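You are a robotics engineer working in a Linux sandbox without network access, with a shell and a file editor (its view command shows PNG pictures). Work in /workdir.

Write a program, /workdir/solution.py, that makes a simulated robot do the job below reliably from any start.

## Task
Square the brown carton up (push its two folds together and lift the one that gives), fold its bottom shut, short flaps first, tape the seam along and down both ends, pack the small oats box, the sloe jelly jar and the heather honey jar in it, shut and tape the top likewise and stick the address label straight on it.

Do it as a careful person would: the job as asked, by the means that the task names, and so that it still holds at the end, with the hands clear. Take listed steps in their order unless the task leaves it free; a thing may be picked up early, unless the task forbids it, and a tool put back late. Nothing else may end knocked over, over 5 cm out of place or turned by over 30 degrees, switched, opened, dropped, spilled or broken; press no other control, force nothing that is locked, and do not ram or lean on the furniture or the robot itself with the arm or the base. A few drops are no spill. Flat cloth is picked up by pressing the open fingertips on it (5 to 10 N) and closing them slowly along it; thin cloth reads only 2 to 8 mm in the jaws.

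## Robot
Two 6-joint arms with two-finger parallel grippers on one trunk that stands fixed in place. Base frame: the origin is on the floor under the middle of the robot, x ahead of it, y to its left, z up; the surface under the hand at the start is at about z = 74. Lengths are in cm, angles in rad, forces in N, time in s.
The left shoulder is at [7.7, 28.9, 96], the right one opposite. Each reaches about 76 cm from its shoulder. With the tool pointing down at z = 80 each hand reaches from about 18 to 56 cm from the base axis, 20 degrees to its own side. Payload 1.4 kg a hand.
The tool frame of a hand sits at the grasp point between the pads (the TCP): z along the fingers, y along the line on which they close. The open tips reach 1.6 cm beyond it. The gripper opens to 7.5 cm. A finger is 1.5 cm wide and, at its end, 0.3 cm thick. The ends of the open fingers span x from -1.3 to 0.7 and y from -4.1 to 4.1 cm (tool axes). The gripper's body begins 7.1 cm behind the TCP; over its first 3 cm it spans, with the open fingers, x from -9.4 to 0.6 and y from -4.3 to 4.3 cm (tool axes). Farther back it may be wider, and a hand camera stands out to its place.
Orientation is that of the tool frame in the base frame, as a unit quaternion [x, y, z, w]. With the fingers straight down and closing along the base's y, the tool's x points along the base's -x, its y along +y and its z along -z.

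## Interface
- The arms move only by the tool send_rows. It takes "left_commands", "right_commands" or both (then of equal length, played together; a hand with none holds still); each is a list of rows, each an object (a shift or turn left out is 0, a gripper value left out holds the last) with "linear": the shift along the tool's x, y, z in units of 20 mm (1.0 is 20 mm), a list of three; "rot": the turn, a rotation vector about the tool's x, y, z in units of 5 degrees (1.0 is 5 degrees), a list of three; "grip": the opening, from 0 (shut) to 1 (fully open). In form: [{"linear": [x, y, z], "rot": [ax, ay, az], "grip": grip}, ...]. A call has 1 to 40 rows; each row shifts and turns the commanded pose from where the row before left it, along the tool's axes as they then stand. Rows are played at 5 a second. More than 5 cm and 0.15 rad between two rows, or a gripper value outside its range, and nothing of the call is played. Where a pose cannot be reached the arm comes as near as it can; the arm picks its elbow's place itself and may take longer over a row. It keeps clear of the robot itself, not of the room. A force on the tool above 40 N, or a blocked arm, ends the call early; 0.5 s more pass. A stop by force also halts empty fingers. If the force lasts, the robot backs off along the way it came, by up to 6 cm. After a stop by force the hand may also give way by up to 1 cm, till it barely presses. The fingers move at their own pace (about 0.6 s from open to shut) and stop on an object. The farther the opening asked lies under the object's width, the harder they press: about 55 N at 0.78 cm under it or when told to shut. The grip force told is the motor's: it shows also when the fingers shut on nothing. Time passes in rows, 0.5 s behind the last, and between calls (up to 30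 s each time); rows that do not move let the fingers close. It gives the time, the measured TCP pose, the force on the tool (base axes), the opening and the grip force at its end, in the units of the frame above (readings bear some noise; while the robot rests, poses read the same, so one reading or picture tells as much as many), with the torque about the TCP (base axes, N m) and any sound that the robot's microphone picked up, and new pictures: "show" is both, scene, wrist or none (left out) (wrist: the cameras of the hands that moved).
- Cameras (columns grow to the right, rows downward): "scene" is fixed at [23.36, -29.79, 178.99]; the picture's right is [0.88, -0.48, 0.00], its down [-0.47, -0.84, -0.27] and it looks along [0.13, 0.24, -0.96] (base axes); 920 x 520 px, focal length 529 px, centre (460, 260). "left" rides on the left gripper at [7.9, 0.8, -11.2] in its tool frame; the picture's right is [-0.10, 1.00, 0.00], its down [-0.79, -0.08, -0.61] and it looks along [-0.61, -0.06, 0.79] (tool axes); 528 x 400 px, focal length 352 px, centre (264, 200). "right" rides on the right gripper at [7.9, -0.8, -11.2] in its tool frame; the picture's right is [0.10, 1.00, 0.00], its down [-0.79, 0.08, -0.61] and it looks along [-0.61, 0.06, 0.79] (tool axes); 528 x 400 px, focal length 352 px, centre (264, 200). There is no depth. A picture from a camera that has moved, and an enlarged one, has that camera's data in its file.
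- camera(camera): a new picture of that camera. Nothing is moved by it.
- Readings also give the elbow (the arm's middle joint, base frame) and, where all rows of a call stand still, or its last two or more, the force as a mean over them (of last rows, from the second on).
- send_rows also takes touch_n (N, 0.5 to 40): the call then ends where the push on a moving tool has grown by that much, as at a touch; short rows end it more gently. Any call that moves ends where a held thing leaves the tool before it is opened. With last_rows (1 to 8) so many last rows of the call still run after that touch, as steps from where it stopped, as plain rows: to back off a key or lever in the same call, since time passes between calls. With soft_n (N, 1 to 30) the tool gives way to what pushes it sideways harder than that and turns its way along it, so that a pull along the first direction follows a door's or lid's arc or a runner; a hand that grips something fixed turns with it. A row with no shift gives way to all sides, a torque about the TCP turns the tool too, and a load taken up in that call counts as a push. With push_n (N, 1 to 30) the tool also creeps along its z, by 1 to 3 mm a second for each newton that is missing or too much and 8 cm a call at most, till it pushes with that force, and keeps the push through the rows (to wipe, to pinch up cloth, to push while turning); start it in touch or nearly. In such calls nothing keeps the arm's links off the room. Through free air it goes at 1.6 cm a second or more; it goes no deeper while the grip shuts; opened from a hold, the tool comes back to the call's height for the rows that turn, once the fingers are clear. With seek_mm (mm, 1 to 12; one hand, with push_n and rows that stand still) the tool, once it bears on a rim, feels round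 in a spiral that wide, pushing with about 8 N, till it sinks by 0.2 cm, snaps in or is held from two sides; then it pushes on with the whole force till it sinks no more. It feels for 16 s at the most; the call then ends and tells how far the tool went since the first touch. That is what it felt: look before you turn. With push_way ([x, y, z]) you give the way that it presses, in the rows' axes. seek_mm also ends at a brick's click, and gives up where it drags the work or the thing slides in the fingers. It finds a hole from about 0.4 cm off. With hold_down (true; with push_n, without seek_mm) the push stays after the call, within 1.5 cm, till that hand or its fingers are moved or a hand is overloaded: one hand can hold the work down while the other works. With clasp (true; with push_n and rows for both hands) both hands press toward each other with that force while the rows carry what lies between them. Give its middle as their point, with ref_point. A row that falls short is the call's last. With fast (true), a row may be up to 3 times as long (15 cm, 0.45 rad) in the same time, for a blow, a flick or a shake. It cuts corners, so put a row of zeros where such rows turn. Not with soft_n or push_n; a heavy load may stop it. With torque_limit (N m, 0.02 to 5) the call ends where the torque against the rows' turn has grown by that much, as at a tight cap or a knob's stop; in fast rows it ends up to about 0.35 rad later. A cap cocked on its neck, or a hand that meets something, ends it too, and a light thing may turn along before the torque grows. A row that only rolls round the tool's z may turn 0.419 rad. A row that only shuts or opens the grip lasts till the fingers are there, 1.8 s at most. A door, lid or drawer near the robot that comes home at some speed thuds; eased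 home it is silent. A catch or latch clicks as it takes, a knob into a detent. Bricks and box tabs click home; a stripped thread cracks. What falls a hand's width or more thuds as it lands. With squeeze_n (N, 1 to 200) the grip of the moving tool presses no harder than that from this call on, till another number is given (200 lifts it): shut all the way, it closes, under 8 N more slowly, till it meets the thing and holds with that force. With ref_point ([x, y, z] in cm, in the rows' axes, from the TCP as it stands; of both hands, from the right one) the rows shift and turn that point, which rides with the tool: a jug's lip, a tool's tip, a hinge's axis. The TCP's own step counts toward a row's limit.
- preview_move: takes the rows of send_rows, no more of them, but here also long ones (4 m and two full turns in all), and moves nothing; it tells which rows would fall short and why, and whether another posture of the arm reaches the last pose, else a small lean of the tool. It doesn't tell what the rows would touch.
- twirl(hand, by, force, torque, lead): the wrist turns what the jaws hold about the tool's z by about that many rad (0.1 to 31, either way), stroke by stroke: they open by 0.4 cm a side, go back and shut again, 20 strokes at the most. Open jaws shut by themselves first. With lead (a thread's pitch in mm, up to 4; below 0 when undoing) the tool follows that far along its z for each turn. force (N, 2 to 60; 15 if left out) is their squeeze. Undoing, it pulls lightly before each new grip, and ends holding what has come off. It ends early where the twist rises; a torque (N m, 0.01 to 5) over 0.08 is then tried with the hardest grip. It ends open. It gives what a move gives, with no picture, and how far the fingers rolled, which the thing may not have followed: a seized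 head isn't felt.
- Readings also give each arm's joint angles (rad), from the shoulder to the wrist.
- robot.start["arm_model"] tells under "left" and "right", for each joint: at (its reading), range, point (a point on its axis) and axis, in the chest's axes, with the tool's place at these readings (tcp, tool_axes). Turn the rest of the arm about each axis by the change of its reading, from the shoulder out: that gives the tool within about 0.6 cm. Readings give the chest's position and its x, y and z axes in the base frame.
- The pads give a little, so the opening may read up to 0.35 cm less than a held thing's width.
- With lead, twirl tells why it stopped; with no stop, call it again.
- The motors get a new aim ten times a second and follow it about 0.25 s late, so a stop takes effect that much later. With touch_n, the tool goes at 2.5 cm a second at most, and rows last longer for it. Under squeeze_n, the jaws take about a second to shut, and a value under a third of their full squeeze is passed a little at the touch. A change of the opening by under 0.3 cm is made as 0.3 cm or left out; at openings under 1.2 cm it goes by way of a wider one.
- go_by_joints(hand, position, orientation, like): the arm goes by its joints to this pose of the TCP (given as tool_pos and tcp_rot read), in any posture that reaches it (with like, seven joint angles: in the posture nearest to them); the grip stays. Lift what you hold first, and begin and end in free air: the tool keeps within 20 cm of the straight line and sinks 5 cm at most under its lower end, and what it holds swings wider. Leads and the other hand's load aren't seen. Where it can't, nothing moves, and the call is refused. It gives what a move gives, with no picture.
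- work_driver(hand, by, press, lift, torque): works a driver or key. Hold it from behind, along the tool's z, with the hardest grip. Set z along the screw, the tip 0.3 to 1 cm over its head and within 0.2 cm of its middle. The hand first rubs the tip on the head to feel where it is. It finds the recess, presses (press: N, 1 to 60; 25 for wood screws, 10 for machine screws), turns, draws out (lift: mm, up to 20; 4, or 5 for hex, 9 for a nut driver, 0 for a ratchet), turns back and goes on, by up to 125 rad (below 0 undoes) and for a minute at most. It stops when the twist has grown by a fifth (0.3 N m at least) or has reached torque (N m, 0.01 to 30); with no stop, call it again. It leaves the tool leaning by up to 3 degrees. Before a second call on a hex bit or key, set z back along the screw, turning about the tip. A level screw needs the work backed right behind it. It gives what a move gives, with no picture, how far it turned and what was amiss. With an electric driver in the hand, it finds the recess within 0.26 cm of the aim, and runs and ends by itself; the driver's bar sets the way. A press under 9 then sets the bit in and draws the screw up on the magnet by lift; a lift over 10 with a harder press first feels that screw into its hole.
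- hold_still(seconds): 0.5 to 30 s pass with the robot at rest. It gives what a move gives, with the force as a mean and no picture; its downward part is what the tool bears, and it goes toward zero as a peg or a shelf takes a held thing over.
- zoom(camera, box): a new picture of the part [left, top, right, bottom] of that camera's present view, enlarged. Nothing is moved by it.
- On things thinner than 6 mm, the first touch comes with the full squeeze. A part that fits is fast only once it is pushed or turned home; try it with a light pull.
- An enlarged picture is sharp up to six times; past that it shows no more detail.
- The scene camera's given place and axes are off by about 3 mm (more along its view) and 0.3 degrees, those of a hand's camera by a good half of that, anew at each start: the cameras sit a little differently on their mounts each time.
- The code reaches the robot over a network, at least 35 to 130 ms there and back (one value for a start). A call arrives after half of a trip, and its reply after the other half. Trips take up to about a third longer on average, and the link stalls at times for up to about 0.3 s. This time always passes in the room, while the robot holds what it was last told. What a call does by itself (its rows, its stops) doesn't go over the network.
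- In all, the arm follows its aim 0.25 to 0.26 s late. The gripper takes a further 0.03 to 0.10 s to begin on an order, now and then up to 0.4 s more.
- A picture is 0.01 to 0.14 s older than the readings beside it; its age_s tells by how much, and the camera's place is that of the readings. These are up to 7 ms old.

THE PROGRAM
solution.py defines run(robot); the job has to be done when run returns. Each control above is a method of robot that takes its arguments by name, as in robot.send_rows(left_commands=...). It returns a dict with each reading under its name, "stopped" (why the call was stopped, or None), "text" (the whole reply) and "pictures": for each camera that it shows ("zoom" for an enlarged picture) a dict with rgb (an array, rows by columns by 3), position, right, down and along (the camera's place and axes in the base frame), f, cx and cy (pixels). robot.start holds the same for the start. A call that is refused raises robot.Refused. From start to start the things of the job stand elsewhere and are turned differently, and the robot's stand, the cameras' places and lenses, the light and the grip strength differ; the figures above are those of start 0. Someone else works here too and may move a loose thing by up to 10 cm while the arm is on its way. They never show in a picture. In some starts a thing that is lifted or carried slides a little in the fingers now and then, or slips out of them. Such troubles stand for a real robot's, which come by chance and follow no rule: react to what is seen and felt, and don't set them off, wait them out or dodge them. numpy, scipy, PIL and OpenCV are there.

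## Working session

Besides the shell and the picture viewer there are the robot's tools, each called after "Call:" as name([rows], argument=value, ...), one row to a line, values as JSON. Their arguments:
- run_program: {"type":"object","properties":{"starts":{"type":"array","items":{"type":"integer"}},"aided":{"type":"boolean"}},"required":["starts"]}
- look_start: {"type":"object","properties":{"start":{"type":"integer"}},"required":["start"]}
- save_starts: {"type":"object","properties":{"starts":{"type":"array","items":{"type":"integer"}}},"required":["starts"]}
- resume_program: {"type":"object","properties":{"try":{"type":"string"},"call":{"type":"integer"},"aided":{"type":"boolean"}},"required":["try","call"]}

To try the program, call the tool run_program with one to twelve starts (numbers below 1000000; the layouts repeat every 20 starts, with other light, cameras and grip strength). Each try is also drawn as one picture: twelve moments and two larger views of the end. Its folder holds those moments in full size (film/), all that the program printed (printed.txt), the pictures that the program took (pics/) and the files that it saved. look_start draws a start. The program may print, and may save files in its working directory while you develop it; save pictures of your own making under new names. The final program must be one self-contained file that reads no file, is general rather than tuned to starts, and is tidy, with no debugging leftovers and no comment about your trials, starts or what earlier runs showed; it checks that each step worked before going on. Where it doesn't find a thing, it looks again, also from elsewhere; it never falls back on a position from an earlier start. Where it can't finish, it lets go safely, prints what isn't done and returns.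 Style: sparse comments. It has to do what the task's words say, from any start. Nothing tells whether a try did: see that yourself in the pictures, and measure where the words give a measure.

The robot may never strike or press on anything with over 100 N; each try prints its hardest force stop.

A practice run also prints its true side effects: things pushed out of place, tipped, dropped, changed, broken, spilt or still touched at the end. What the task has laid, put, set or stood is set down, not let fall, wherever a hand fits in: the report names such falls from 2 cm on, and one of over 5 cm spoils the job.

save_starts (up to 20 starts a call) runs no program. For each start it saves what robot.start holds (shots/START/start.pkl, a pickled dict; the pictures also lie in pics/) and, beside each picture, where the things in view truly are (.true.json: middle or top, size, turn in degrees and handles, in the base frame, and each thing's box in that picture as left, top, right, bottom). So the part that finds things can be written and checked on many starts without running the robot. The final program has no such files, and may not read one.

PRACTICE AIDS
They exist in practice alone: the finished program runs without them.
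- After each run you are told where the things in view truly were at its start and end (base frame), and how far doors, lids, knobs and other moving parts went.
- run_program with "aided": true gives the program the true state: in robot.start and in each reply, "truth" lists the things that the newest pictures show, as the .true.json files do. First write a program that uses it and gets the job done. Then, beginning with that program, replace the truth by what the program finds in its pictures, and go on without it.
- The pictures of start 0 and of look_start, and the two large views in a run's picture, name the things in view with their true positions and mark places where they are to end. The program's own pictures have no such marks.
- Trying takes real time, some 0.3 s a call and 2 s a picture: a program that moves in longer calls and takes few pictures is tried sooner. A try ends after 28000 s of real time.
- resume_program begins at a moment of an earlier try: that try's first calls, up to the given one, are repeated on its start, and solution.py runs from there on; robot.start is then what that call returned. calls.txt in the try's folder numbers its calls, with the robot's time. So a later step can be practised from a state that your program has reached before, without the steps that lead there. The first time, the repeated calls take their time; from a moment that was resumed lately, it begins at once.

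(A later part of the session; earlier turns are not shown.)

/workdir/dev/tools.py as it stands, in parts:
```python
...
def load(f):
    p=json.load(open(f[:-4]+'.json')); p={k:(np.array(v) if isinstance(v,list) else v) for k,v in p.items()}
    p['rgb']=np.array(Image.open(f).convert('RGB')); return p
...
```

```bash
cd /workdir/dev; cat body.py job.py s_open.py s_flaps.py dbg.py e15.py
```

```text
STIFF = vec(80, 80, 80, 10, 10, 10)


def tip(p, R, at=TIP):
    """Tool pose that has its point `at` on p."""
    return pose(np.asarray(p, float) - R @ at, R)


def pushing(hand, T, *loads):
    """The aim that brings the soft arm to T while it exerts these (force, tool point) loads."""
    q = solve(hand, T)[0]
    here, near = chain(hand, q)[0], [chain(hand, q + 1e-4 * d)[0] for d in np.eye(6)]
    torque = np.zeros(6)
    for load in loads:
        force, at = load if isinstance(load, tuple) else (load, TIP)
        torque += [(apply(N, at) - apply(here, at)) @ force / 1e-2 for N in near]
    return chain(hand, np.clip(q + torque / STIFF, LOW + 0.02, HIGH - 0.02))[0]


# ---------------------------------------------------------------- room to move

FINGER = vec((-0.3, 0.15, 1.2, 0.4), (-0.3, 0.3, 0.0, 0.6), (-1.8, 0.3, -0.4, 0.6), (-0.2, 0.6, -1.8, 0.8), (-2.2, 0.6, -2.2, 0.8),
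             (-4.2, 0.7, -2.4, 0.8), (-0.6, 1.2, -4.0, 1.2), (-3.4, 1.2, -4.4, 1.2), (-6.2, 1.2, -4.2, 1.2),
             (-0.9, 1.6, -6.0, 1.6), (-4.4, 1.6, -6.0, 1.6), (-7.9, 1.6, -6.0, 1.6))
PALM = vec(*[(x, y, -7.9, 1.3) for x in (-8.4, -4.4, -0.4) for y in (-3.3, 0, 3.3)],
           *[(-4.4, 0, z, 3.0) for z in (-10.5, -13.5, -16.7)], (1.5, 0, -12.5, 1.5), (5, 0, -13, 1.5), (8.6, 0, -12.1, 2.2))
TIPS, LINKS = 10, 7


def balls(hand, T, opening=0.0, load=(), joints=None):
    """Rows of centre and radius: the fingertips first, then the hand, what it holds, and the forearm."""
    one = FINGER + vec(0, opening / 2, 0, 0)
    local = np.vstack([np.stack([one, one * vec(1, -1, 1, 1)], 1).reshape(-1, 4), PALM, np.reshape(load, (-1, 4))])
    _, elbow, wrist, joint = joints or chain(hand, solve(hand, T)[0])[1]
    arm = np.vstack([(wrist + joint) / 2, wrist + np.linspace(0, 1, LINKS - 1)[:, None] * (elbow - wrist)])
    return np.column_stack([np.vstack([apply(T, local[:, :3]), arm]), np.r_[local[:, 3], [3.6] * LINKS]])


def block(T, size, rounding=0.0):
    return inv(T), np.asarray(size, float) / 2 - rounding, rounding


def clearance(cloud, blocks):
    least = 99.0
    for back, half, rounding in blocks:
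        d = np.abs(apply(back, cloud[:, :3])) - half
        least = min(least, (np.linalg.norm(np.maximum(d, 0), axis=1) + np.minimum(d.max(1), 0) - cloud[:, 3]).min() - rounding)
    return least


def apart(one, other):
    return (np.linalg.norm(one[:, None, :3] - other[:, :3], axis=2) - one[:, None, 3] - other[:, 3]).min()


STAND = block(pose((-4, 0, 55.4)), (40, 80, 60))


def margin(hand, T, blocks=(), opening=0.0, load=(), worked=(), other=None):
    """Least room in cm to the joints' ends, the robot, the table and the blocks; the fingertips may touch `worked`."""
    q, room = solve(hand, T)
    if room < -0.02:
        return 30 * room
    joints = chain(hand, q)[1]
    cloud = balls(hand, T, opening, load, joints)
    upper = np.column_stack([np.linspace(joints[0], joints[1], 8), [4.1] * 8])
    return min(30 * room, clearance(cloud, [STAND, *blocks]), apart(cloud[:-5], upper),
               1.0 + (cloud[TIPS:, 2] - cloud[TIPS:, 3]).min() - TABLE, 1.0 + clearance(cloud[TIPS:], worked),
               99 if other is None else apart(cloud, other) - 1.5)


# ---------------------------------------------------------------- the carton

LONG, SHORT, BOARD, FLAP = 11.0, 7.5, 0.35, 7.5
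HINGE = {"front": 5.08, "back": 5.08, "left": 4.62, "right": 4.62}


class Carton:
    """Its frame has x along the front wall, y from there inward and z toward the end that is worked on."""

    def __init__(self, T, angle=math.pi / 2, flaps=None, lower=None):
        self.T, self.angle = T, angle
        self.flaps = dict(flaps or dict.fromkeys(HINGE, 0.0))
        self.lower = dict(lower or dict.fromkeys(HINGE, 0.0))
        self.a, self.b, self.u, self.o = T[:3].T

    def but(self, T=None, angle=None, **flaps):
        return Carton(self.T if T is None else T, self.angle if angle is None else angle, {**self.flaps, **flaps}, self.lower)

    def wall(self, name):
        """Middle of the wall's inner face, the way along it, its inward normal and half its length."""
        s = self.a * math.cos(self.angle) + self.b * math.sin(self.angle)
        m = np.cross(s, self.u)
        return {"front": (self.o - SHORT * s, self.a, self.b, LONG), "back": (self.o + SHORT * s, self.a, -self.b, LONG),
                "left": (self.o - LONG * self.a, s, m, SHORT), "right": (self.o + LONG * self.a, s, -m, SHORT)}[name]

    def panels(self):
        """Frame (x along, y toward the free edge, z outward) and size of each wall and flap."""
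        found = {}
        for name, h in HINGE.items():
            middle, along, inward, half = self.wall(name)
            parts = {name: (middle, self.u, -inward, 2 * h)}
            for key, up, f in ((name + " flap", self.u, self.flaps[name]), (name + " lower", -self.u, self.lower[name])):
                way = up * math.cos(f) + inward * math.sin(f)
                parts[key] = middle + h * up + FLAP / 2 * way, way, up * math.sin(f) - inward * math.cos(f), FLAP
            for key, (p, way, out, width) in parts.items():
                found[key] = pose(p + BOARD / 2 * out, np.column_stack([along, way, out])), vec(2 * half, width, BOARD)
        return found

    def blocks(self, *skip):
        return [block(*panel) for name, panel in self.panels().items() if name not in skip]

    def cloud(self):
        grid = vec(*[(x, y, 0) for x in np.linspace(-0.5, 0.5, 6) for y in (-0.5, 0, 0.5)])
        points = np.vstack([apply(T, grid * size) for T, size in self.panels().values()])
        return np.column_stack([points, np.full(len(points), 0.2)])


def level(way):
    way = unit(np.asarray(way) * [1, 1, 0])
    return way, np.cross(Z, way)


def heading(angle):
    return vec(math.cos(angle), math.sin(angle), 0)


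def azimuth(way):
    return math.atan2(way[1], way[0])


def lying(front, yaw, angle):
    """The carton on its front wall, whose middle is over this spot, with its bottom toward the robot."""
    a, n = level(heading(yaw))
    o = vec(front[0], front[1], TABLE + BOARD) + SHORT * (a * math.cos(angle) + Z * math.sin(angle))
    return Carton(pose(o, np.column_stack([a, Z, -n])), angle)


def standing(spot, yaw, height, angle=math.pi / 2):
    return Carton(pose((spot[0], spot[1], TABLE + height), turn(Z, yaw)), angle)


# ---------------------------------------------------------------- getting about

OTHER = {"left": "right", "right": "left"}
ASIDE = {"left": chain("left", vec(-0.15, -0.3, 1.75, 1.3, 1.3, -1.45))[0], "right": chain("right", vec(-0.55, -0.3, 1.75, 1.25, 1.6, -1.55))[0]}


def joint_path(hand, way, step=3.0):
    qs = [np.clip(solve(hand, T)[0], LOW, HIGH) for T in way]
    path = [chain(hand, qs[0])[0]]
    for a, b in zip(qs, qs[1:]):
        n = max(1, math.ceil(np.abs(b - a) @ (30, 30, 22, 14, 10, 7) / step))
        path += [chain(hand, a + (b - a) * (i + 1) / n)[0] for i in range(n)]
    return path


def backed(T, by, up=0.0):
    return pose(T[:3, 3] - by * T[:3, 2] + up * Z, T[:3, :3])


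class Mover(Rig):
    """Finds ways for the hands round what stands on the table."""

    def __init__(self, robot):
        super().__init__(robot)
        self.things, self.carton = {}, None
        self.load = {h: () for h in SIDE}

    def around(self, *skip):
        return [b for name, parts in self.things.items() if name not in skip for b in parts]

    def cloud(self, hand, T=None):
        return balls(hand, self.aim[hand] if T is None else T, self.width(hand), self.load[hand])

    def route(self, hand, goal, opening, other):
        start, blocks = self.aim[hand], self.around() + (self.carton.blocks() if self.carton else [])
        room = lambda T: margin(hand, T, blocks, opening, self.load[hand], other=other)
        ends = room(start), room(goal)

        def lack(way, worst):
            most = -9.0
            for T in joint_path(hand, [start] + way)[1:-1]:
                far = [gap(T, E)[0] + 6 * gap(T, E)[1] for E in (start, goal)]
                most = max(most, min(2.0, *(e - 0.3 + 0.25 * d for e, d in zip(ends, far))) - room(T))
                if most >= worst:
                    break
            return most

        def ways():
            yield [goal]
            off = lambda T, back, up: ease(hand, backed(T, back, up), spare=0.1)
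            steps = (3, 3), (0, 6), (7, 0), (6, 8), (0, 14), (8, 18)
            for one, two in sorted(((p, q) for p in steps for q in steps), key=lambda pq: sum(pq[0] + pq[1])):
                yield [off(start, *one), off(goal, *two), goal]
            luck = np.random.default_rng(0)
            for _ in range(120):
                q = (solve(hand, start)[0] + solve(hand, goal)[0]) / 2 + luck.normal(0, 0.4, 6) - vec(0.1, 0.3, 0, 0, 0, 0)
                one, two = (steps[i] for i in luck.integers(0, 4, 2))
                yield [off(start, *one), chain(hand, np.clip(q, LOW + 0.15, HIGH - 0.15))[0], off(goal, *two), goal]
        best = 99.0, None
        for way in ways():
            short = lack(way, best[0])
            if short < best[0]:
                best = short, way
            if short <= 0:
                break
        return best

    def travel(self, left=None, right=None, grips=None, speed=24.0):
        """Takes one hand or both through free air."""
        goals = {h: T for h, T in (("left", left), ("right", right)) if T is not None}
        grips = grips or {}
        wide = {h: max(self.width(h), grips.get(h) or 0) for h in goals}
        plans = []
        for order in [list(goals), list(goals)[::-1]][:len(goals)]:
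            at, plan = dict(self.aim), {}
            for h in order:
                plan[h] = self.route(h, goals[h], wide[h], self.cloud(OTHER[h], at[OTHER[h]]))
                at[h] = goals[h]
            plans.append((max(short for short, _ in plan.values()), {h: way for h, (_, way) in plan.items()}))
            if plans[-1][0] <= 0:
                break
        short, ways = min(plans, key=lambda p: p[0])
        if short > 0: print('   ! tight way', round(short,1), *[(h,min((why(h,T,self.around()+self.carton.blocks(),wide[h],self.load[h],other=self.cloud(OTHER[h])) for T in joint_path(h,[self.aim[h]]+w)),key=lambda t:float(t.split(':')[1]))) for h,w in ways.items()])
        paths = {h: self.by_joints(h, way, speed) for h, way in ways.items()}
        together = len(paths) == 2 and all(
            apart(*(self.cloud(h, p[min(i, len(p) - 1)]) for h, p in paths.items())) > 3 for i in range(max(map(len, paths.values()))))
        for part in [paths] if together else [{h: p} for h, p in paths.items()]:
            stop = self.play(part, grips)
            if stop:
                return stop
        return None


# ---------------------------------------------------------------- squaring the carton up

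def pick(hand, variants, blocks, enough=2.0, **how):
    """Of (cost, poses, ...) variants, the one with the best of room and cost, after its room."""
    best = -99.0, -99.0, variants[0]
    for variant in sorted(variants, key=lambda v: v[0]):
        room = enough
        for T in variant[1]:
            if room - variant[0] <= best[0]:
                break
            room = min(room, margin(hand, T, blocks, **how))
        if room - variant[0] > best[0]:
            best = room - variant[0], room, variant
    return best[1:]


def folds(flat):
    e, n = level(flat.a)
    front = flat.wall("front")[0] * [1, 1, 0] + TABLE * Z
    return front - LONG * e, front + (LONG + 2 * SHORT) * e, e, n


def swung(P, e, angle):
    """The right hand's pose once the fold that it pushes at P has swung up to this angle."""
    rise = lambda a: 2 * SHORT * (e * math.cos(rad(a)) + Z * math.sin(rad(a)))
    return tip(apply(P, TIP) + rise(angle) - rise(2), turn(np.cross(Z, e), rad(min(angle / 2, 30))) @ P[:3, :3])


def opening_hands(flat, blocks, lean=0.05):
    A, C, e, n = folds(flat)
    lefts, rights = [], []
    for k in (0, 0.35, -0.35):
        for s in (-1, 1):
            R = axes(-Z + 0.93 * e + k * n, x=s * n)
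            at = [tip(A - d * e + 0.3 * Z, R) for d in (1.3, 3.5)]
            lefts.append((abs(k), at + [backed(at[0], 0, 6), tip(A + 7 * e + 4.5 * Z, turn(n, -0.3) @ R)]))
    for k in (0.1, 0.35, -0.15):
        for s in (-1, 1):
            P = tip(C + 3.2 * e + 0.3 * Z, axes(-Z + lean * e + k * n, x=s * n))
            rights.append((abs(k - 0.1), [P, swung(P, e, 55), pose(-4 * e) @ swung(P, e, 108), tip(C - 9 * e + 4 * Z, turn(n, 0.5) @ P[:3, :3])]))
    return pick("left", lefts, blocks), pick("right", rights, blocks)


def raising(carton, goal, tilt, roll, slant):
    """Poses and openings of the right hand as it takes the upper bottom flap and stands the carton up."""
    a, n = level(carton.a)
    edge = carton.wall("back")[0] + (HINGE["back"] + FLAP) * carton.u + BOARD / 2 * Z + 1 * a
    length, high = 2 * (HINGE["back"] + FLAP), edge[2] - TABLE
    start = edge + length * n - high * Z
    end = start if goal is None else goal.wall("front")[0] * [1, 1, 0] + TABLE * Z + (start - carton.wall("front")[0]) @ a * goal.a
    spin = 0 if goal is None else wrap(azimuth(goal.a) - azimuth(a))

    def grasp(s, up, pitch, opening, deep=4.0, off=0.0, lift=0.0):
        a, n = level(turn(Z, s * spin) @ carton.a)
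        up, pitch = rad(up), rad(pitch)
        at = start + s * (end - start) + (high * math.sin(up) - length * math.cos(up)) * n + (length * math.sin(up) + high * math.cos(up) + lift) * Z
        z, over = n * math.cos(pitch) - Z * math.sin(pitch), n * math.sin(pitch) + Z * math.cos(pitch)
        return tip(at + deep * z + (opening / 2 - off) * over, axes(z - math.tan(rad(slant)) * a, y=roll * over))
    openings = [min(OPENING, 4 * math.tan(rad(tilt * k)) + 0.9) for k in (1, 0.75, 0.5, 0.25, 0)]
    reach = [grasp(0, 0, tilt, OPENING, deep, 2.3) for deep in (-2.5, 1)]
    scoop = [grasp(0, tilt * k / 4, tilt, w) for k, w in enumerate(openings)]
    lift = [grasp(0.5, 62, 62, 0, lift=0.7), grasp(1, 76, 74, 0, lift=0.7), grasp(1, 90, 82, 0)]
    return reach, scoop, openings, lift, grasp(1, 90, 66, 0, -2.5, lift=1)


def raising_hand(carton, goal, blocks):
    variants = []
    for tilt in (45, 55):
        for roll in (1, -1):
            for slant in (0, 20, -20):
                plan = raising(carton, goal, tilt, roll, slant)
                variants.append(((tilt - 45) / 30 + abs(slant) / 60, plan[0] + plan[1][::4] + plan[3], plan))
    return pick("right", variants, blocks, opening=6.0)


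class Opener(Mover):
    def flat_spot(self, flat, blocks):
        """Where the flat carton leaves the hands room to open it and stand it up."""
        here = folds(flat)[0] + LONG * flat.a
        spots = [(0.0, flat)]
        for x in np.arange(30, 58, 2.5):
            for y in np.arange(-30, 1, 2.5):
                for yaw in np.radians(np.arange(-108, -53, 9)):
                    cost = 0.4 + math.hypot(x - here[0], y - here[1]) / 40 + abs(wrap(yaw - azimuth(flat.a)))
                    spots.append((cost, lying((x, y), yaw, rad(2))))
< truncated lines 322-549 >
... both long flaps and hold them level."""
        carton = self.carton
        seam = carton.o + along * carton.a + (HINGE["front"] + BOARD) * carton.u
        variants = [(abs(tilt - 20) / 40, [tip(seam + up * Z, axes(-Z - math.tan(rad(tilt)) * np.sign(along) * carton.a, x=s * carton.a)) for up in (7, 0)])
                    for tilt in (0, 10, 20, 30) for s in (1, -1)]
        room, (_, (above, shut)) = pick(hand, variants, self.around(), opening=OPENING); print('   hold', room, shut[:3,0])
        self.travel(**{hand: above}, grips={hand: OPENING})
        path = [pushing(hand, backed(shut, 0, up), -force * k * Z) for up, k in ((5.5, 0), (4, 0.1), (3.2, 0.35), (2.4, 0.55), (1.6, 0.7), (0.8, 0.85), (0, 1), (0, 1))]
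        self.play({hand: path}, {hand: [7.5, 7.5, 7.5, 7, 6, 5, 4, 3.5]})
        return shut


import pickle, os
np.set_printoptions(precision=2, suppress=True, linewidth=160, legacy='1.25')
QUIET = False
def show(rig, tag, hands=('left','right')):
    if QUIET: return
    s = f"[{rig.last['time']:.1f}] {tag}"
    for h in hands:
        T, C = rig.at(h), rig.aim[h]
        s += f" | {h[0]} {np.round(T[:3,3],1)} e{np.round(T[:3,3]-C[:3,3],1)} r{deg(gap(T,C)[1]):.1f} F{np.round(rig.force(h)).astype(int)} w{rig.width(h):.2f}"
    if rig.last['stopped']: s += ' STOP ' + rig.last['stopped'][:110]
    t = rig.last['text']
    for line in t.split('\n'):
        if not (line.startswith(('time','left_','right_','chest','left joints','right joints','stopped'))): s += ' // ' + line[:200]
    print(s)
_scene = {}
def snap(rig, c, span=50):
    if 'p' not in _scene:
        _scene['p'] = rig.robot.start.get('pictures',{}).get('scene') or rig.picture('scene')
    p = _scene['p']
    u, v = project(p, c); k = p['f'] / ((np.asarray(c)-p['position'])@p['along']) * span / 2
    kx = k*920/520
    u = np.clip(u, min(kx,460), 920-min(kx,460)); v = np.clip(v, min(k,260), 520-min(k,260))
    return rig.picture('scene', [max(0,u-kx), max(0,v-k), min(920,u+kx), min(520,v+k)])
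def truth(rig, name, fresh=None):
    src = fresh if fresh is not None else rig.last
    for t in src.get('truth') or []:
        if t['name'] == name: return t
def carton_state(rig, tag=''):
    if QUIET: return
    T = rig.robot.zoom(camera='scene', box=[0,0,920,520]).get('truth') if False else rig._truth
    s = tag
    for t in T:
        n = t['name']
        if n == 'brown carton': s += f" front{t['centre']} yaw{t['yaw']} tilt{t['tilt']}"
        elif n.startswith('brown carton') and 'now' in t: s += ' ' + ''.join(w[0] if w not in('bottom','top','back') else {'bottom':'B','top':'T','back':'k'}[w] for w in n.split()[2:]) + f"={t['now']:.1f}"
        elif n == 'red tape gun': s += f" gun{t['centre']} yaw{t['yaw']} tilt{t['tilt']}"
    print('   truth:', s)
LOG = []
def _pic(self, camera, box=None):
    r = self.robot.camera(camera=camera) if box is None else self.robot.zoom(camera=camera, box=[int(round(b)) for b in box])
    self._truth = r.get('truth') or []
    LOG.append({'cam':camera,'truth':self._truth,'left':self.at('left'),'right':self.at('right'),'aim':dict(self.aim),'last':{k:v for k,v in self.last.items() if k!='pictures'}})
    if not QUIET: pickle.dump(LOG, open('log.pkl','wb'))
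    return r['pictures'][camera if box is None else 'zoom']
Rig.picture = _pic
def view_pose(hand, target, dirs, dists=(24,28,20,32), row=90):
    """best reachable tool pose whose camera sees target at the given row, looking along one of dirs"""
    p, Rm = mount(hand)
    best = None
    for d in dirs:
        d = unit(d)
        for dist in dists:
            for roll in np.arange(0, 360, 15):
                x0 = np.cross(d, Z) if abs(d[2]) < 0.99 else Y
                Rc = axes(d, x=turn(d, rad(roll)) @ x0) @ turn(X, -math.atan((200-row)/352))
                R = Rc @ Rm.T
                T = pose(np.asarray(target) - d*dist - R @ p, R)
                q, room = solve(hand, T)
                low = min(apply(T, vec(a,b,c))[2] for a,b,c in [(0,4,2),(0,-4,2),(-9.4,4.5,-7),(-9.4,-4.5,-7),(9,0,-11)])
                sc = min(room,0.3) - 0.02*abs(q[5]) - 0.002*abs(dist-dists[0]) - max(0, 78-low)
                if best is None or sc > best[0]: best = (sc, T)
    if best[0] < -0.04: print('  ! view pose poor', best[0])
    return best[1]
def best_roll(hand, p, z, y):
    c = [tip(p, axes(z, y=s*np.asarray(y))) for s in (1, -1)]
    return max(c, key=lambda T: min(solve(hand, T)[1], 0.3) - 0.01*abs(solve(hand, T)[0][5]))[:3,:3]

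def choose(hand, points, z, y=None, x=None, cone=25, at=TIP):
    """orientation near the wanted one that keeps room at all points"""
    best = None
    for R0 in ([axes(z, y=s*np.asarray(y)) for s in (1,-1)] if y is not None else [axes(z, x=x)]):
        for a in np.linspace(-cone, cone, 7):
            for b in np.linspace(-cone, cone, 7):
                for c in (-cone, 0, cone):
                    rv = np.radians([a,b,c]); R = R0 @ Rotation.from_rotvec(rv).as_matrix()
                    sc = min(0.2, min(solve(hand, tip(p, R, at))[1] for p in points))*5 - np.linalg.norm(rv)
                    if best is None or sc > best[0]: best = (sc, R)
    return best[1]

KP = vec(80,80,80,10,10,10)
def jac(hand, T, at):
    q = solve(hand, T)[0]; p = apply(chain(hand,q)[0], at)
    return q, np.column_stack([(apply(chain(hand, q+1e-4*d)[0], at)-p)/1e-4 for d in np.eye(6)])
def loaded(hand, T, F, at=TIP):
    """aim that puts the tool at T while it pushes with F"""
    q, J = jac(hand, T, at)
    return chain(hand, q + J.T@np.asarray(F,float)/100/KP)[0]
def flat_frame(robot):
    t = [t for t in robot.start['truth'] if t['name']=='brown carton back wall'][0]
    yaw = [t for t in robot.start['truth'] if t['name']=='brown carton inside'][0]['yaw']
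    e = vec(math.cos(rad(yaw)), math.sin(rad(yaw)), 0); n = np.cross(Z, e)
    return vec(*t['centre'][:2], 74) - 15*e, e, n
def peek(rig, tag=''):
    rig.picture('scene'); carton_state(rig, tag)

RESUME = None
class Counting:
    def __init__(s, robot, n=0):
        s.r, s.n, s.start, s.Refused = robot, n, robot.start, robot.Refused
    def __getattr__(s, name):
        f = getattr(s.r, name)
        def g(**k):
            out = f(**k); s.n += 1
            return out
        return g
def begin(robot):
    rig = Job(Counting(robot, RESUME['n'] if RESUME else 0))
    if RESUME:
        rig.aim = RESUME['aim']; rig.last = RESUME['last']; _scene.update(RESUME['scene']); rig.__dict__.update(thaw(RESUME.get('mem',{})))
    return rig, (RESUME['state'] if RESUME else None)
def ck(rig, name, state=None):
    if QUIET: return
    sc = {'p': {k:v for k,v in _scene['p'].items() if k!='rgb'}} if 'p' in _scene else {}
    pickle.dump({'n':rig.robot.n,'aim':rig.aim,'last':{k:v for k,v in rig.last.items() if k!='pictures'},'state':state,'scene':sc,'name':name,'mem':freeze({k:v for k,v in rig.__dict__.items() if k not in ('robot','last','aim','_truth')})}, open(f'ck_{name}.pkl','wb'))
    print(f'-- ck {name} call {rig.robot.n}')
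def thing(rig, name):
    for t in (getattr(rig,'_truth',None) or []) + (rig.robot.start.get('truth') or []):
        if t['name'] == name: return t
def others(rig, skip=('brown carton','small oats','sloe','heather','label feeder')):
    if QUIET: return
    for t in rig._truth:
        if not t['name'].startswith(skip): print('     ', {k:v for k,v in t.items() if k not in ('box',)})
def gun_true(g, guess):
    def res(x):
        R=Rotation.from_rotvec(x).as_matrix()@guess[:3,:3]
        h=np.array(g['handles'][0]); c=np.array(g['centre'])
        half=np.abs(R[2])@vec(30.7,12.5,5.8)/2
        return np.r_[(R@vec(9.4,1.65,0)-(c-h))/0.1, wrap(math.atan2(R[1,0],R[0,0])-rad(g['yaw']))*57/0.4*math.hypot(R[0,0],R[1,0]), (deg(math.acos(np.clip(R[2,2],-1,1)))-g['tilt'])/0.4, (2*half-(g['foot_top_z'][1]-g['foot_top_z'][0]))/0.1]
    s=least_squares(res,np.zeros(3)+1e-3)
    return pose(g['handles'][0],Rotation.from_rotvec(s.x).as_matrix()@guess[:3,:3])
def burdened(hand, T, loads):
    """aim that puts the tool at T under outside forces [(point in tool axes, force)]"""
    q = solve(hand, T)[0]; tau = np.zeros(6)
    for at, F in loads:
        tau += jac(hand, T, at)[1].T @ np.asarray(F,float)/100
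    return chain(hand, q - tau/KP)[0]

def carton_true(rig):
    """frame (a: left to right, b: front to back, c) and wall angle from the truth of the newest picture"""
    T = {t['name'][13:]:t for t in rig._truth if t['name'].startswith('brown carton')}
    th = [t['now'] if k != 'back wall' else 180-t['now'] for k,t in T.items() if k.endswith('wall')]
    def parts(x):
        a, b, c = Rotation.from_rotvec(x[3:6]).as_matrix().T; c = -c
        s = a*math.cos(x[6]) + b*math.sin(x[6]); m = a*math.sin(x[6]) - b*math.cos(x[6])
        W = {'front':(-7.5*s,-b,5.08),'back':(7.5*s,b,5.08),'left':(-11*a,-m,4.62),'right':(11*a,m,4.62)}
        out = []
        for k,t in T.items():
            w = k.split()
            if k == '': out.append(x[:3]+W['front'][0]+0.175*W['front'][1]-t['centre'])
            elif k.endswith('wall'): out.append(x[:3]+W[w[0]][0]+0.175*W[w[0]][1]-t['centre'])
            elif k.endswith('flap'):
                up = c if w[1]=='top' else -c; o,nrm,h = W[w[0]]; f = rad(t['now'])
                out.append(x[:3]+o+h*up+3.8*(up*math.cos(f)-nrm*math.sin(f))+0.175*(nrm*math.cos(f)+up*math.sin(f))-t['centre'])
        return np.r_[np.concatenate(out), [10*(x[6]-rad(v)) for v in th]]
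    best = min((least_squares(parts, np.r_[40,-20,82,r,1.3]) for r in Rotation.random(6,random_state=1).as_rotvec()), key=lambda s:s.cost)
    a, b, c = Rotation.from_rotvec(best.x[3:6]).as_matrix().T
    flaps = {k.split()[0][0].replace('b','k')+k.split()[1][0].upper():t['now'] for k,t in T.items() if k.endswith('flap')}
    print(f"   o{np.round(best.x[:3],1)} yaw{deg(math.atan2(a[1],a[0])):.0f} {np.round(-c,2) if abs(c[2])<0.999 else ''} th{deg(best.x[6]):.1f}", ' '.join(f'{k}={v:.0f}' for k,v in sorted(flaps.items(), key=lambda kv:kv[0][::-1]) if abs(v)>3.5))
    return best.x[:3], a, b, -c, best.x[6], flaps
def spy(rig, fake=None):
    rig.picture('scene')
    return fake if QUIET else carton_true(rig)

_play = Rig.play
def _play2(self, paths, grips=None, **o):
    stop = _play(self, paths, grips, **o)
    if stop and not QUIET:
        extra = [l[:220] for l in self.last['text'].split('\n') if not l.startswith(('time','left','right','chest'))]
        print('   ! stop at', self.last['time'], str(stop)[:200], extra if not self.last['stopped'] else '')
    return stop
Rig.play = _play2

def freeze(x):
    if isinstance(x, Carton): return ('CARTON', x.T, x.angle, x.flaps, x.lower)
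    if isinstance(x, dict): return {k:freeze(v) for k,v in x.items() if k!='rgb'}
    return x
def thaw(x):
    if isinstance(x, tuple) and len(x)==5 and isinstance(x[0],str) and x[0]=='CARTON': return Carton(*x[1:])
    if isinstance(x, dict): return {k:thaw(v) for k,v in x.items()}
    return x
def true_things(rig):
    for t in (rig.robot.start.get('truth') or []) + (getattr(rig,'_truth',None) or []):
        n = t['name']
        if n in ('small oats box','label feeder') or n.endswith('jar'):
            rig.things[n] = [block(pose(t['centre'], turn(Z,rad(t['yaw']))), t['size'], 2.4 if n.endswith('jar') else 0)]
        elif n == 'address label': rig.things[n] = [block(pose(t['centre'], turn(Z,rad(t['yaw']))), t['size'])]
        elif n == 'carton leaflet':
            rig.things[n] = [block(pose(t['centre'], turn(Z,rad(t['yaw'])))@pose((0,-3.8,0),turn(X,rad(-20))), (42,2,28.2))]
        elif n == 'red tape gun' and t['tilt'] < 3 and t['centre'][2] < 77.5:
            G = pose(t['handles'][0], turn(Z,rad(t['yaw']))); rig.gun = G
            rig.things['gun'] = [block(G,(12,3.2,2.4)), block(G@pose((12.4,2.6,0)),(10.7,10.7,5.8),2.5), block(G@pose((20,-2,0)),(9,6,5.8))]
def true_carton(rig, guess, end='B'):
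    rig.picture('scene')
    if QUIET: return guess
    o,a,b,c,th,fl = carton_true(rig); true_things(rig)
    names = dict(f='front',k='back',l='left',r='right')
    if end == 'B':
        T = pose(o, np.column_stack([a,b,-c]))
        return Carton(T, th, {n:rad(fl.get(k+'B',deg(guess.flaps[n]))) for k,n in names.items()}, {n:rad(fl.get(k+'T',deg(guess.lower[n]))) for k,n in names.items()})
    T = pose(o, np.column_stack([a,-b,c])); names.update(f='back',k='front')
    return Carton(T, math.pi-th, {n:rad(fl.get(k+'T',deg(guess.flaps[n]))) for k,n in names.items()}, {n:rad(fl.get(k+'B',deg(guess.lower[n]))) for k,n in names.items()})

def why(hand, T, blocks=(), opening=0.0, load=(), worked=(), other=None):
    q, room = solve(hand, T); joints = chain(hand, q)[1]; cloud = balls(hand, T, opening, load, joints)
    upper = np.column_stack([np.linspace(joints[0], joints[1], 8), [4.1] * 8])
    d = {'j%d'%np.argmin(np.minimum(q-LOW,HIGH-q)) if room>=np.minimum(q-LOW,HIGH-q).min()-1e-9 else 'reach':30*room, 'stand':clearance(cloud,[STAND]), 'self':apart(cloud[:-5],upper), 'worked':1+clearance(cloud[TIPS:],worked), 'other':99 if other is None else apart(cloud,other)-1.5,
         'table':1.0 + (cloud[TIPS:, 2] - cloud[TIPS:, 3]).min() - TABLE}
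    for i,b in enumerate(blocks): d['b%d'%(i-len(blocks))] = clearance(cloud,[b])
    k = min(d,key=d.get); return f'{k}:{d[k]:.1f}'

class Job(Folder):
    end = 'B'
    def look(self, guess=None):
        self.carton = true_carton(self, guess or self.carton, self.end)
        return self.carton
def run(robot):
    rig, st = begin(robot); at = RESUME['name'] if RESUME else 'start'
    if QUIET and True: rig.look = lambda g=None: setattr(rig,'carton',g or rig.carton)
    if at == 'lying':
        goal = standing((40,-16),rad(-80),12.6,rad(45))
        rig.stand_up(goal); rig.let_go('right',5); rig.look(goal); ck(rig,'stand'); at = 'stand'
    if at == 'stand':
        rig.shear(standing((38,-12),rad(-75),12.6)); ck(rig,'square'); at = 'square'
    if at == 'square':
        rig.let_go('right'); rig.look()
        rig.fold_short('right'); rig.look(rig.carton.but(right=1.5))
        if rig.carton.flaps['right']<1.2: return
        rig.let_go('left'); rig.travel(left=ease('left',pose(-7*rig.carton.a)@rig.aim['left'])); rig.pinch('right','front',6); rig.look()
        rig.fold_short('left'); rig.look(rig.carton.but(left=1.5)); ck(rig,'short'); at = 'short'
        if rig.carton.flaps['left']<1.2: return
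    if at == 'short':
        rig.let_go('right'); rig.travel(right=ease('right',pose(7*rig.carton.a)@rig.aim['right'])); rig.look(); rig.pinch('left','front',-6)
        rig.fold_long('right','back'); rig.let_go('left'); rig.look(rig.carton.but(back=0.8))
        rig.fold_long('left','front',rig.backing('right','back')); rig.shift('right',2*rig.carton.b); rig.look(rig.carton.but(front=0.8,back=0.8)); ck(rig,'long'); at='long'
    if at == 'long':
        rig.travel(right=ASIDE['right']); shut=rig.hold_shut('left',-6); show(rig,'held',('left',)); print((rig.at('left')-shut)[:3,3]); rig.look(); snap(rig,rig.carton.o+5*Z,40); ck(rig,'held')
```

```bash
cd /workdir/dev; sed -n 60,161p s_open.py
```

```text
        return tip(at + deep * z + (opening / 2 - off) * over, axes(z - math.tan(rad(slant)) * a, y=roll * over))
    openings = [min(OPENING, 4 * math.tan(rad(tilt * k)) + 0.9) for k in (1, 0.75, 0.5, 0.25, 0)]
    reach = [grasp(0, 0, tilt, OPENING, deep, 2.3) for deep in (-2.5, 1)]
    scoop = [grasp(0, tilt * k / 4, tilt, w) for k, w in enumerate(openings)]
    lift = [grasp(0.5, 62, 62, 0, lift=0.7), grasp(1, 76, 74, 0, lift=0.7), grasp(1, 90, 82, 0)]
    return reach, scoop, openings, lift, grasp(1, 90, 66, 0, -2.5, lift=1)


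def raising_hand(carton, goal, blocks):
    variants = []
    for tilt in (45, 55):
        for roll in (1, -1):
            for slant in (0, 20, -20):
                plan = raising(carton, goal, tilt, roll, slant)
                variants.append(((tilt - 45) / 30 + abs(slant) / 60, plan[0] + plan[1][::4] + plan[3], plan))
    return pick("right", variants, blocks, opening=6.0)


class Opener(Mover):
    def flat_spot(self, flat, blocks):
        """Where the flat carton leaves the hands room to open it and stand it up."""
        here = folds(flat)[0] + LONG * flat.a
        spots = [(0.0, flat)]
        for x in np.arange(30, 58, 2.5):
            for y in np.arange(-30, 1, 2.5):
                for yaw in np.radians(np.arange(-108, -53, 9)):
                    cost = 0.4 + math.hypot(x - here[0], y - here[1]) / 40 + abs(wrap(yaw - azimuth(flat.a)))
                    spots.append((cost, lying((x, y), yaw, rad(2))))
        best = -99.0, flat
        for cost, spot in sorted(spots, key=lambda s: s[0]):
            room, need = 2.0, best[0] + cost
            if room <= need:
                break
            A, C, e, n = folds(spot)
            sheet = vec(*[(*(A + s * e + t * n + Z), 0.2) for s in np.linspace(0, 37, 9) for t in (-12.6, 0, 12.6)])
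            room = min(room, clearance(sheet, blocks) + 0.5, sheet[:, 0].min() - self.edge + 5)
            if room > need:
                room = min(room, *(r for r, _ in opening_hands(spot, blocks)))
            if room > need:
                room = min(room, raising_hand(lying(A + 9 * e, azimuth(e), rad(42)), standing((40, -16), rad(-80), 12.6, rad(55)), blocks)[0] + 0.5)
            if room > need:
                best = room - cost, spot, room
        return best[1:]

    def drag(self, goal):
        (A, _, e, _), (A2, _, e2, _) = folds(self.carton), folds(goal)
        spin = wrap(azimuth(e2) - azimuth(e))

        def at(hand, s, along, lean, up):
            way, n = level(turn(Z, s * spin) @ e)
            middle = A + 18 * e + s * (A2 + 18 * e2 - A - 18 * e)
            return ease(hand, tip(middle + along * way + up * Z, axes(-Z + lean * way + 0.1 * n, x=-n)))
        paths = {}
        for h, along, lean in (("left", -11, 0.35), ("right", 11, -0.1)):
            variants = [(abs(d) / 10, [at(h, s, along + d * SIDE[h], lean, 1) for s in np.linspace(0, 1, 5)]) for d in (0, 3, -3)]
            paths[h] = pick(h, variants, self.around())[1][1]
        self.travel(**{h: backed(p[0], 0, 4) for h, p in paths.items()}, grips={"left": 0, "right": 0})
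        self.move(**{h: [backed(p[0], 0, 1), pushing(h, p[0], -6 * Z)] for h, p in paths.items()}, speed=8)
        pull = {h: 2.5 * (p[-1] - p[0])[:3, 3] / max(2, gap(p[0], p[-1])[0]) for h, p in paths.items()}
        self.move(**{h: [pushing(h, T, pull[h] - 6 * Z) for T in p] for h, p in paths.items()}, speed=7)
        self.move(**{h: [pushing(h, self.at(h), -2 * Z), ease(h, backed(self.at(h), 0, 5))] for h in SIDE}, speed=8)

    def push_open(self, lean):
        A, C, e, n = folds(self.carton)
        (_, (_, left)), (_, (_, right)) = opening_hands(self.carton, self.around(), lean)
        L, R = left[0], right[0]
        self.travel(left=backed(L, 0, 5), right=backed(R, 0, 5), grips={"left": 0, "right": 0})
        self.move(left=[backed(L, 0, 0.8), pushing("left", L, -7 * Z)], right=[backed(R, 0, 0.8), pushing("right", R, -5 * Z)], speed=8)
        L, top = self.at("left"), apply(self.at("right"), TIP)[2]
        R = tip(C + 3.2 * e + (top - TABLE + 0.25) * Z, R[:3, :3])
        self.go("right", backed(R, 0, 0.2), speed=4)
        self.settle("right", R, within=0.15)
        self.shift("right", -5 * e, speed=4)
        self.move(left=pushing("left", L, 8 * e - 7 * Z), right=pushing("right", self.at("right"), -8 * e), speed=6)
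        R = self.at("right")

        def press(steps, speed):
            line = lambda a: unit(2 * LONG * e + 2 * SHORT * (e * math.cos(rad(a)) + Z * math.sin(rad(a))))
            return self.move(left=[pushing("left", L, F * e - 7 * Z) for a, F in steps], speed=speed,
                             right=[pushing("right", swung(R, e, a), -F * line(a)) for a, F in steps])
        press([(9, 12), (9, 28)], 6)
        show(self, 'pressed'); print(apply(self.at('right'),TIP)-apply(R,TIP))
        press([(14, 14), (25, 9), (45, 5), (68, 4), (90, 3), (108, 3)], 8)
        self.look()
        P = self.at("right")
        self.move(left=[backed(L, 1, 1.5), backed(L, 5, 4)], right=[ease("right", pose(d * e + up * Z) @ P) for d, up in ((7, 1.5), (18, 1))], speed=10)

    def stand_up(self, goal):
        room, (_, _, (reach, scoop, openings, lift, away)) = raising_hand(self.carton, goal, self.around()); print('stand room', room)
        self.travel(right=reach[0], grips={"right": OPENING})
        self.go("right", [reach[1], scoop[0]], speed=8)
        path = [blend(A, B, s) for A, B in zip(scoop, scoop[1:]) for s in (0.25, 0.5, 0.75, 1)]
        self.play({"right": path}, {"right": np.interp(np.arange(1, 17) / 4, range(5), openings)})
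        self.jaws("right", 0, squeeze_n=25); show(self,'pinch',('right',)); self.look()
        self.go("right", lift[:2], speed=10); self.look()
        c = self.carton
        foot = c.wall("front")[0] - (HINGE["front"] + FLAP) * c.u
        rest = -math.atan2(c.u @ np.cross(Z, c.a), c.u[2])
        P = self.at("right")
        arc = [pose(foot * [1, 1, 0] + TABLE * Z) @ pose(R=turn(level(c.a)[0], -s * rest)) @ pose(-foot) @ P for s in (0.5, 1)]
        arc = [ease("right", tip(apply(A, TIP), blend(P, lift[2], s)[:3, :3])) for A, s in zip(arc, (0.5, 1))]
        self.go("right", arc, speed=5); show(self,'down',('right',)); self.look()
```

```bash
cd /workdir/dev; cat s_flaps.py; cat e4.py; cat res.py
```

```text
# ---------------------------------------------------------------- folding an end shut

def tool_ways(tilts=(0, 12, 22, 33, 44)):
    for tilt in tilts:
        for lean in np.radians(np.arange(0, 360, 45 if tilt else 360)):
            for roll in np.radians(np.arange(0, 360, 30)):
                yield turn(np.cross(heading(lean), Z), rad(tilt)) @ turn(Z, roll) @ DOWN


WAYS = np.array(list(tool_ways()))
CREASE = {"left": 34, "right": 34, "front": 48, "back": 48}
ACROSS = {"left": "right", "right": "left", "front": "back", "back": "front"}


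def touching(p, R, push):
    """Tool pose whose shut fingertips just meet a surface at p, pushing along `push`."""
    k = R.T @ unit(push)
    return tip(p, R, vec(-0.3 + 0.9 * np.clip(3 * k[0], -1, 1), 0.3 * np.clip(3 * k[1], -1, 1), 1.6))


def leaning(carton, hand, tilt):
    """Fingers down, camera toward the robot, and the hand leant to its own side."""
    return axes(-Z + math.tan(rad(tilt)) * SIDE[hand] * carton.a, x=-carton.b)


def on_flap(carton, name, along, r, angle, off=0.0):
    """A place on the flap's outer face and the way to push there."""
    middle, way, inward, _ = carton.wall(name)
    f = rad(angle)
    push = inward * math.cos(f) - carton.u * math.sin(f)
    return middle + HINGE[name] * carton.u + along * way + r * (carton.u * math.cos(f) + inward * math.sin(f)) - (BOARD + off) * push, push


def flap_step(carton, name, along, angle, r, off=0.0):
    return (*on_flap(carton, name, along, r, angle, off), carton.but(**{name: rad(angle)}), name + " flap")


def wall_step(carton, name, along, off):
    return (*on_flap(carton, name, along, -1.0, 0, off), carton, name)


def pinching(carton, name, along, tilt, roll, deep=3.4):
    middle, way, inward, _ = carton.wall(name)
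    p = middle + (HINGE[name] + FLAP - deep) * carton.u + along * way - BOARD / 2 * inward
    return tip(p, axes(-carton.u + math.tan(rad(tilt)) * way, x=roll * way))


def shearing_hands(now, spot, blocks):
    upright = standing(now.o, azimuth(now.a), 12.6, now.angle)
    states = [upright.but(blend(upright.T, spot.T, s), a) for s, a in ((0, now.angle), (0.5, rad(65)), (1, rad(90)), (1, rad(120)), (1, rad(148)))]
    rooms, holds = [], {}
    for h, name, places in (("left", "front", (-8.8, -7.5, -6)), ("right", "right", (0, -2, 2))):
        variants = []
        for tilt, roll, along in itertools.product((12, 24, 36, 44), (1, -1), places):
            way = [pinching(c, name, along, tilt, roll) for c in states]
            cramped = max(0, 1.0 + 0.1 - margin(h, way[0], upright.blocks(name + " flap", name), 4.5))
            if holds:
                cramped += max(0, 2 - apart(balls("left", holds["left"][-1]), balls(h, way[-1])))
            variants.append((abs(tilt - 24) / 60 + abs(along - places[0]) / 10 + cramped, way))
        room, (cost, holds[h]) = pick(h, variants, blocks)
        rooms.append(room - cost)
    return rooms + [min(apart(balls("left", A), balls("right", B)) for A, B in zip(*holds.values()))], holds


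class Folder(Opener):
    def finger_way(self, hand, steps, wanted, other=None):
        """The hand's best orientation for fingertip steps (place, push, carton, panel pushed)."""
        fixed = self.around()
        raked = lambda c, name: name.endswith("flap") and c.flaps[name[:-5]] < rad(40)
        scenes = [(fixed + c.blocks(name), [] if raked(c, name) else [block(*c.panels()[name])]) for _, _, c, name in steps]
        best = -99.0, None, None
        for price, R in sorted(((3.5 * gap(pose(R=R), pose(R=wanted))[1], R) for R in turn(Z, azimuth(steps[0][2].a)) @ WAYS), key=lambda w: w[0]):
            room = 1.8
            for (p, push, _, _), (blocks, worked) in zip(steps[::-1], scenes[::-1]):
                if room - price <= best[0]:
                    break
                room = min(room, margin(hand, touching(p, R, push), blocks, worked=worked, other=other))
            if room - price > best[0]:
                best = room - price, room, R
        c=steps[0][2]; print('   finger', hand, c.T[:3,:3].T@best[2][:,2], c.T[:3,:3].T@best[2][:,0], *[why(hand, touching(p, best[2], push), b, worked=w, other=other) for (p,push,_,_),(b,w) in zip(steps,scenes)])
        return best[2]

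    def shear(self, spot):
        """Both hands work the creases past square, so that the carton stays square."""
        room, holds = shearing_hands(self.carton, spot, self.around()); print('   shear', room)
        self.travel(**{h: ease(h, backed(way[0], 4.5)) for h, way in holds.items()}, grips={"left": 4.5, "right": 4.5})
        self.move(**{h: way[0] for h, way in holds.items()}, speed=8)
        self.move(**{h: way[0] for h, way in holds.items()}, rest=2, grips={"left": 0, "right": 0}, squeeze_n=25); show(self,'pinch'); self.look()
        up = lambda T: backed(T, 0, 0.8)
        self.move(**{h: [up(T) for T in way] for h, way in holds.items()}, speed=10); show(self,'sheared'); self.look()
        self.move(**{h: [up(way[3]), up(way[2]), way[2]] for h, way in holds.items()}, speed=10); show(self,'square'); self.look(spot)

    def let_go(self, hand, opening=3.0):
        self.jaws(hand, opening)
        self.go(hand, ease(hand, backed(self.aim[hand], 4.5)), speed=10)

    def pinch(self, hand, name, along):
        carton, other = self.carton, self.cloud(OTHER[hand])
        variants = [(abs(tilt - 25 * SIDE[hand]) / 60 + abs(d) / 6, [pinching(carton, name, along + d, tilt, roll)])
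                    for tilt in (-44, -33, -22, -10, 10, 22, 33, 44) for roll in (1, -1) for d in (0, -2, 2)]
        room, (_, (T,)) = pick(hand, variants, self.around() + carton.blocks(name, name + " flap"), opening=4.5, other=other); print('   pinch', round(room,1))
        self.travel(**{hand: ease(hand, backed(T, 4.5))}, grips={hand: 4.5})
        self.go(hand, T, speed=8)
        self.jaws(hand, 0, squeeze_n=25)

    def rake(self, hand, name, arc, tilt, backing=None):
        """A fingertip takes a flap through the (angle, radius, place along it) steps while the other hand holds the carton."""
        carton, holder = self.carton, OTHER[hand]
        inward, held = carton.wall(name)[2], self.at(holder) if backing is None else backing
        steps = [flap_step(carton, name, arc[0][2], 0, 4.8, 3.0)] + [flap_step(carton, name, along, a, r) for a, r, along in arc]
        R = self.finger_way(hand, steps, leaning(carton, hand, tilt), self.cloud(holder, held))
        start, *way = [touching(p, turn(np.cross(Z, inward), rad(max(0, deg(c.flaps[name]) - 135) / 3)) @ R, push) for p, push, c, _ in steps]
        start = pose(inward) @ start
        while clearance(balls(hand, start)[:-LINKS], [block(*carton.panels()[name + " flap"])]) < 1.5:
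            start = pose(-0.5 * inward) @ start
        if backing is None:
            self.travel(**{hand: ease(hand, start)}, grips={hand: 0})
        else:
            self.travel(**{hand: ease(hand, start), holder: ease(holder, pose(2 * inward) @ held)}, grips={hand: 0, holder: 0})
            self.go(holder, held, speed=8)
        more, brace, drift = 0.0, np.zeros(3), np.zeros(3)
        for (a, r, _), T in zip(arc, way):
            push = on_flap(carton, name, 0, r, max(30, a - 12))[1]
            for _ in range(3):
                force = (CREASE[name] * min(1.25, 0.6 + a / 200) / r + more) * push
                self.move(**{hand: pushing(hand, pose(drift) @ T, force), holder: pushing(holder, held, brace - force * [1, 1, 0] - 2 * Z)}, speed=10)
                drift = inward * ((apply(self.at(holder), TIP) - apply(held, TIP)) @ inward)
                lag = apply(T, TIP) + drift - apply(self.at(hand), TIP)
                print(a, np.round(np.array([inward,np.cross(Z,inward),Z])@lag,1), f'F{force@push:.1f} d{drift@inward:.1f}', end=''); self.look()
                more, brace = np.clip(more + 1.5 * lag @ push, 0, 4), 0.6 * brace - drift
                if lag @ push < 0.8:
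                    break
        way = [pose(drift) @ T for (a, _, _), T in zip(arc, way) if a > 55]
        self.move(**{hand: way[-2::-1] + [backed(way[0], 0, 4)], holder: held}, speed=15)

    def fold_short(self, hand):
        """While the other hand pinches the front flap, a fingertip folds the short flap far in, so that it stays level.
        It pushes beside the front flap, or the carton would shear."""
        self.carton = self.carton.but(angle=math.pi / 2)
        self.rake(hand, hand, [(42, 6.4, -5.7), (62, 6.0, -5.5), (80, 5.5, -5.2), (100, 5.1, -5), (128, 4.9, -5), (168, 4.9, -5)], 0)

    def fold_long(self, hand, name, backing=None):
        along = -SIDE[hand]
        self.rake(hand, name, [(42, 6.0, along), (60, 5.6, along), (76, 5.3, along), (92, 5.0, along)], 24, backing)

    def backing(self, hand, name):
        """A pose with the fingertips against this wall."""
        step = wall_step(self.carton, name, 0, 0)
        return touching(step[0], self.finger_way(hand, [step], leaning(self.carton, hand, 33)), step[1])

    def hold_shut(self, hand, along, force=18):
        """The open fingers come down on both long flaps and hold them level."""
        carton = self.carton
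        seam = carton.o + along * carton.a + (HINGE["front"] + BOARD) * carton.u
        variants = [(abs(tilt - 20) / 40, [tip(seam + up * Z, axes(-Z - math.tan(rad(tilt)) * np.sign(along) * carton.a, x=s * carton.a)) for up in (7, 0)])
                    for tilt in (0, 10, 20, 30) for s in (1, -1)]
        room, (_, (above, shut)) = pick(hand, variants, self.around(), opening=OPENING); print('   hold', room, shut[:3,0])
        self.travel(**{hand: above}, grips={hand: OPENING})
        path = [pushing(hand, backed(shut, 0, up), -force * k * Z) for up, k in ((5.5, 0), (4, 0.1), (3.2, 0.35), (2.4, 0.55), (1.6, 0.7), (0.8, 0.85), (0, 1), (0, 1))]
        self.play({hand: path}, {hand: [7.5, 7.5, 7.5, 7, 6, 5, 4, 3.5]})
        return shut

ROLLER=vec(22.9,-3.35,0)
def gun_at(P,t,psi):
    u=-Z*math.cos(psi)-t*math.sin(psi); v=-t*math.cos(psi)+Z*math.sin(psi)
    R=np.column_stack([u,v,np.cross(u,v)])
    return pose(P-R@ROLLER,R)
def run(robot):
    rig, st = begin(robot)
    if st is None: st = pickle.load(open('/workdir/runs/011_start13/ck_up.pkl','rb'))['state']
    c,e,n,G,P,t = st
    G = [G]
    def aim(P, psi, F=0*Z, lean=0):
        g = gun_at(P,t,rad(psi)); g = pose(P)@pose(R=turn(t,rad(lean)))@pose(-P)@g
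        return burdened('right', g@G[0], [(apply(inv(G[0]),vec(11,1,0)), -5*Z), (apply(inv(G[0]),ROLLER), F)])
    def look(tag, cam='left', fix=False):
        show(rig, tag, ('right',)); rig.picture(cam)
        if QUIET: return
        g = thing(rig,'red tape gun'); T = gun_true(g, rig.at('right')@inv(G[0]))
        print('      roller', apply(T,ROLLER), 'tilt', g['tilt'], 'psi %.0f' % deg(math.atan2(-T[:3,0]@t, -T[2,0])), 'yaw err %.0f' % deg(T[:3,2]@t), [x['name'] for x in rig._truth if 'tape' in x['name'] and 'gun' not in x['name']])
        if fix: G[0] = inv(T)@rig.at('right')
    P = c + 22*e + 1*n + 2.5*Z
    rig.swing(left=view_pose('left', P-6*e+1*Z, [vec(0.0,-1,-0.5),vec(-0.3,-1,-0.5)], (46,44), row=60), right=aim(P+4*Z, 20))
    look('above', fix=True)
    for psi, dn in ((60,2), (-33,2), (40,8.5)):
        P = c + 23*e + dn*n + 2.4*Z
        rig.go('right', [aim(P+3*Z,psi), aim(P+0.5*Z,psi)], speed=10)
        rig.go('right', aim(P,psi,13*Z), speed=4, rest=5); look('press %d'%psi)
        rig.go('right', aim(P+9*t,psi,13*Z), speed=4); look('drag')
        rig.go('right', aim(P+10*t+5*Z,psi), speed=4); look('up')
import sys,glob,pickle,base64
run=glob.glob('/workdir/runs/%03d_*'%int(sys.argv[1]))[0]
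b=open(f'{run}/ck_{sys.argv[2]}.pkl','rb').read()
open('/workdir/dev/resume.py','w').write(f"import base64\nRESUME = pickle.loads(base64.b64decode({base64.b64encode(b)!r}))\n")
print(run.split('/')[-1], 'call', pickle.loads(b)['n'])
```

```bash
cd /workdir; ls runs | tr '\n' ' '; ls pics | tr '\n' ' '; ls runs/011_start13 runs/011_start13/pics runs/012*/pics | tr '\n' ' '; python3 -c "
import json
for t in json.load(open('/workdir/shots/7/pics/000_scene.true.json')): print(t)
" 2>/dev/null | cut -c1-330 | grep -v 'flap\|wall'
```

```text
002_start8 003_start8 004_start11 005_start13 006_start13 007_start0 008_start0 009_start0 010_start0 011_start13 012_start13 013_start13 014_start0 014_start1 014_start2 014_start3 014_start4 014_start5 014_start6 014_start7 014_start8 014_start9 015_start10 015_start11 015_start12 015_start13 015_start14 015_start15 015_start16 015_start17 015_start18 015_start19 016_start0 017_start0 018_start0 019_start0 020_start0 021_start0 022_start0 023_start0 024_start0 025_start13 026_start18 027_start18 028_start18 029_start18 030_start18 031_start18 032_start18 033_start18 034_start7 035_start7 036_start7 037_start7 038_start7 039_start7 040_start7 041_start7 042_start7 043_start7 044_start7 045_start7 046_start7 047_start7 048_start7 m0.png m12.png m16.png m4.png m8.png z.jpg z.png runs/011_start13: calls.txt ck_laid.pkl ck_up.pkl film film.png log.pkl pics printed.txt solution.py  runs/011_start13/pics: 000_left.json 000_left.png 000_right.json 000_right.png 000_scene.json 000_scene.png 004_right.json 004_right.png 007_right.json 007_right.png 010_zoom.json 010_zoom.png 011_right.json 011_right.png 013_zoom.json 013_zoom.png 016_zoom.json 016_zoom.png 017_left.json 017_left.png 019_left.json 019_left.png 022_left.json 022_left.png 024_left.json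 024_left.png 025_zoom.json 025_zoom.png 027_left.json 027_left.png 028_zoom.json 028_zoom.png  runs/012_start13/pics: 018_left.json 018_left.png 020_left.json 020_left.png 023_left.json 023_left.png 025_left.json 025_left.png 027_left.json 027_left.png 028_zoom.json 028_zoom.png 031_left.json 031_left.png 032_zoom.json 032_zoom.png time_s
things
```

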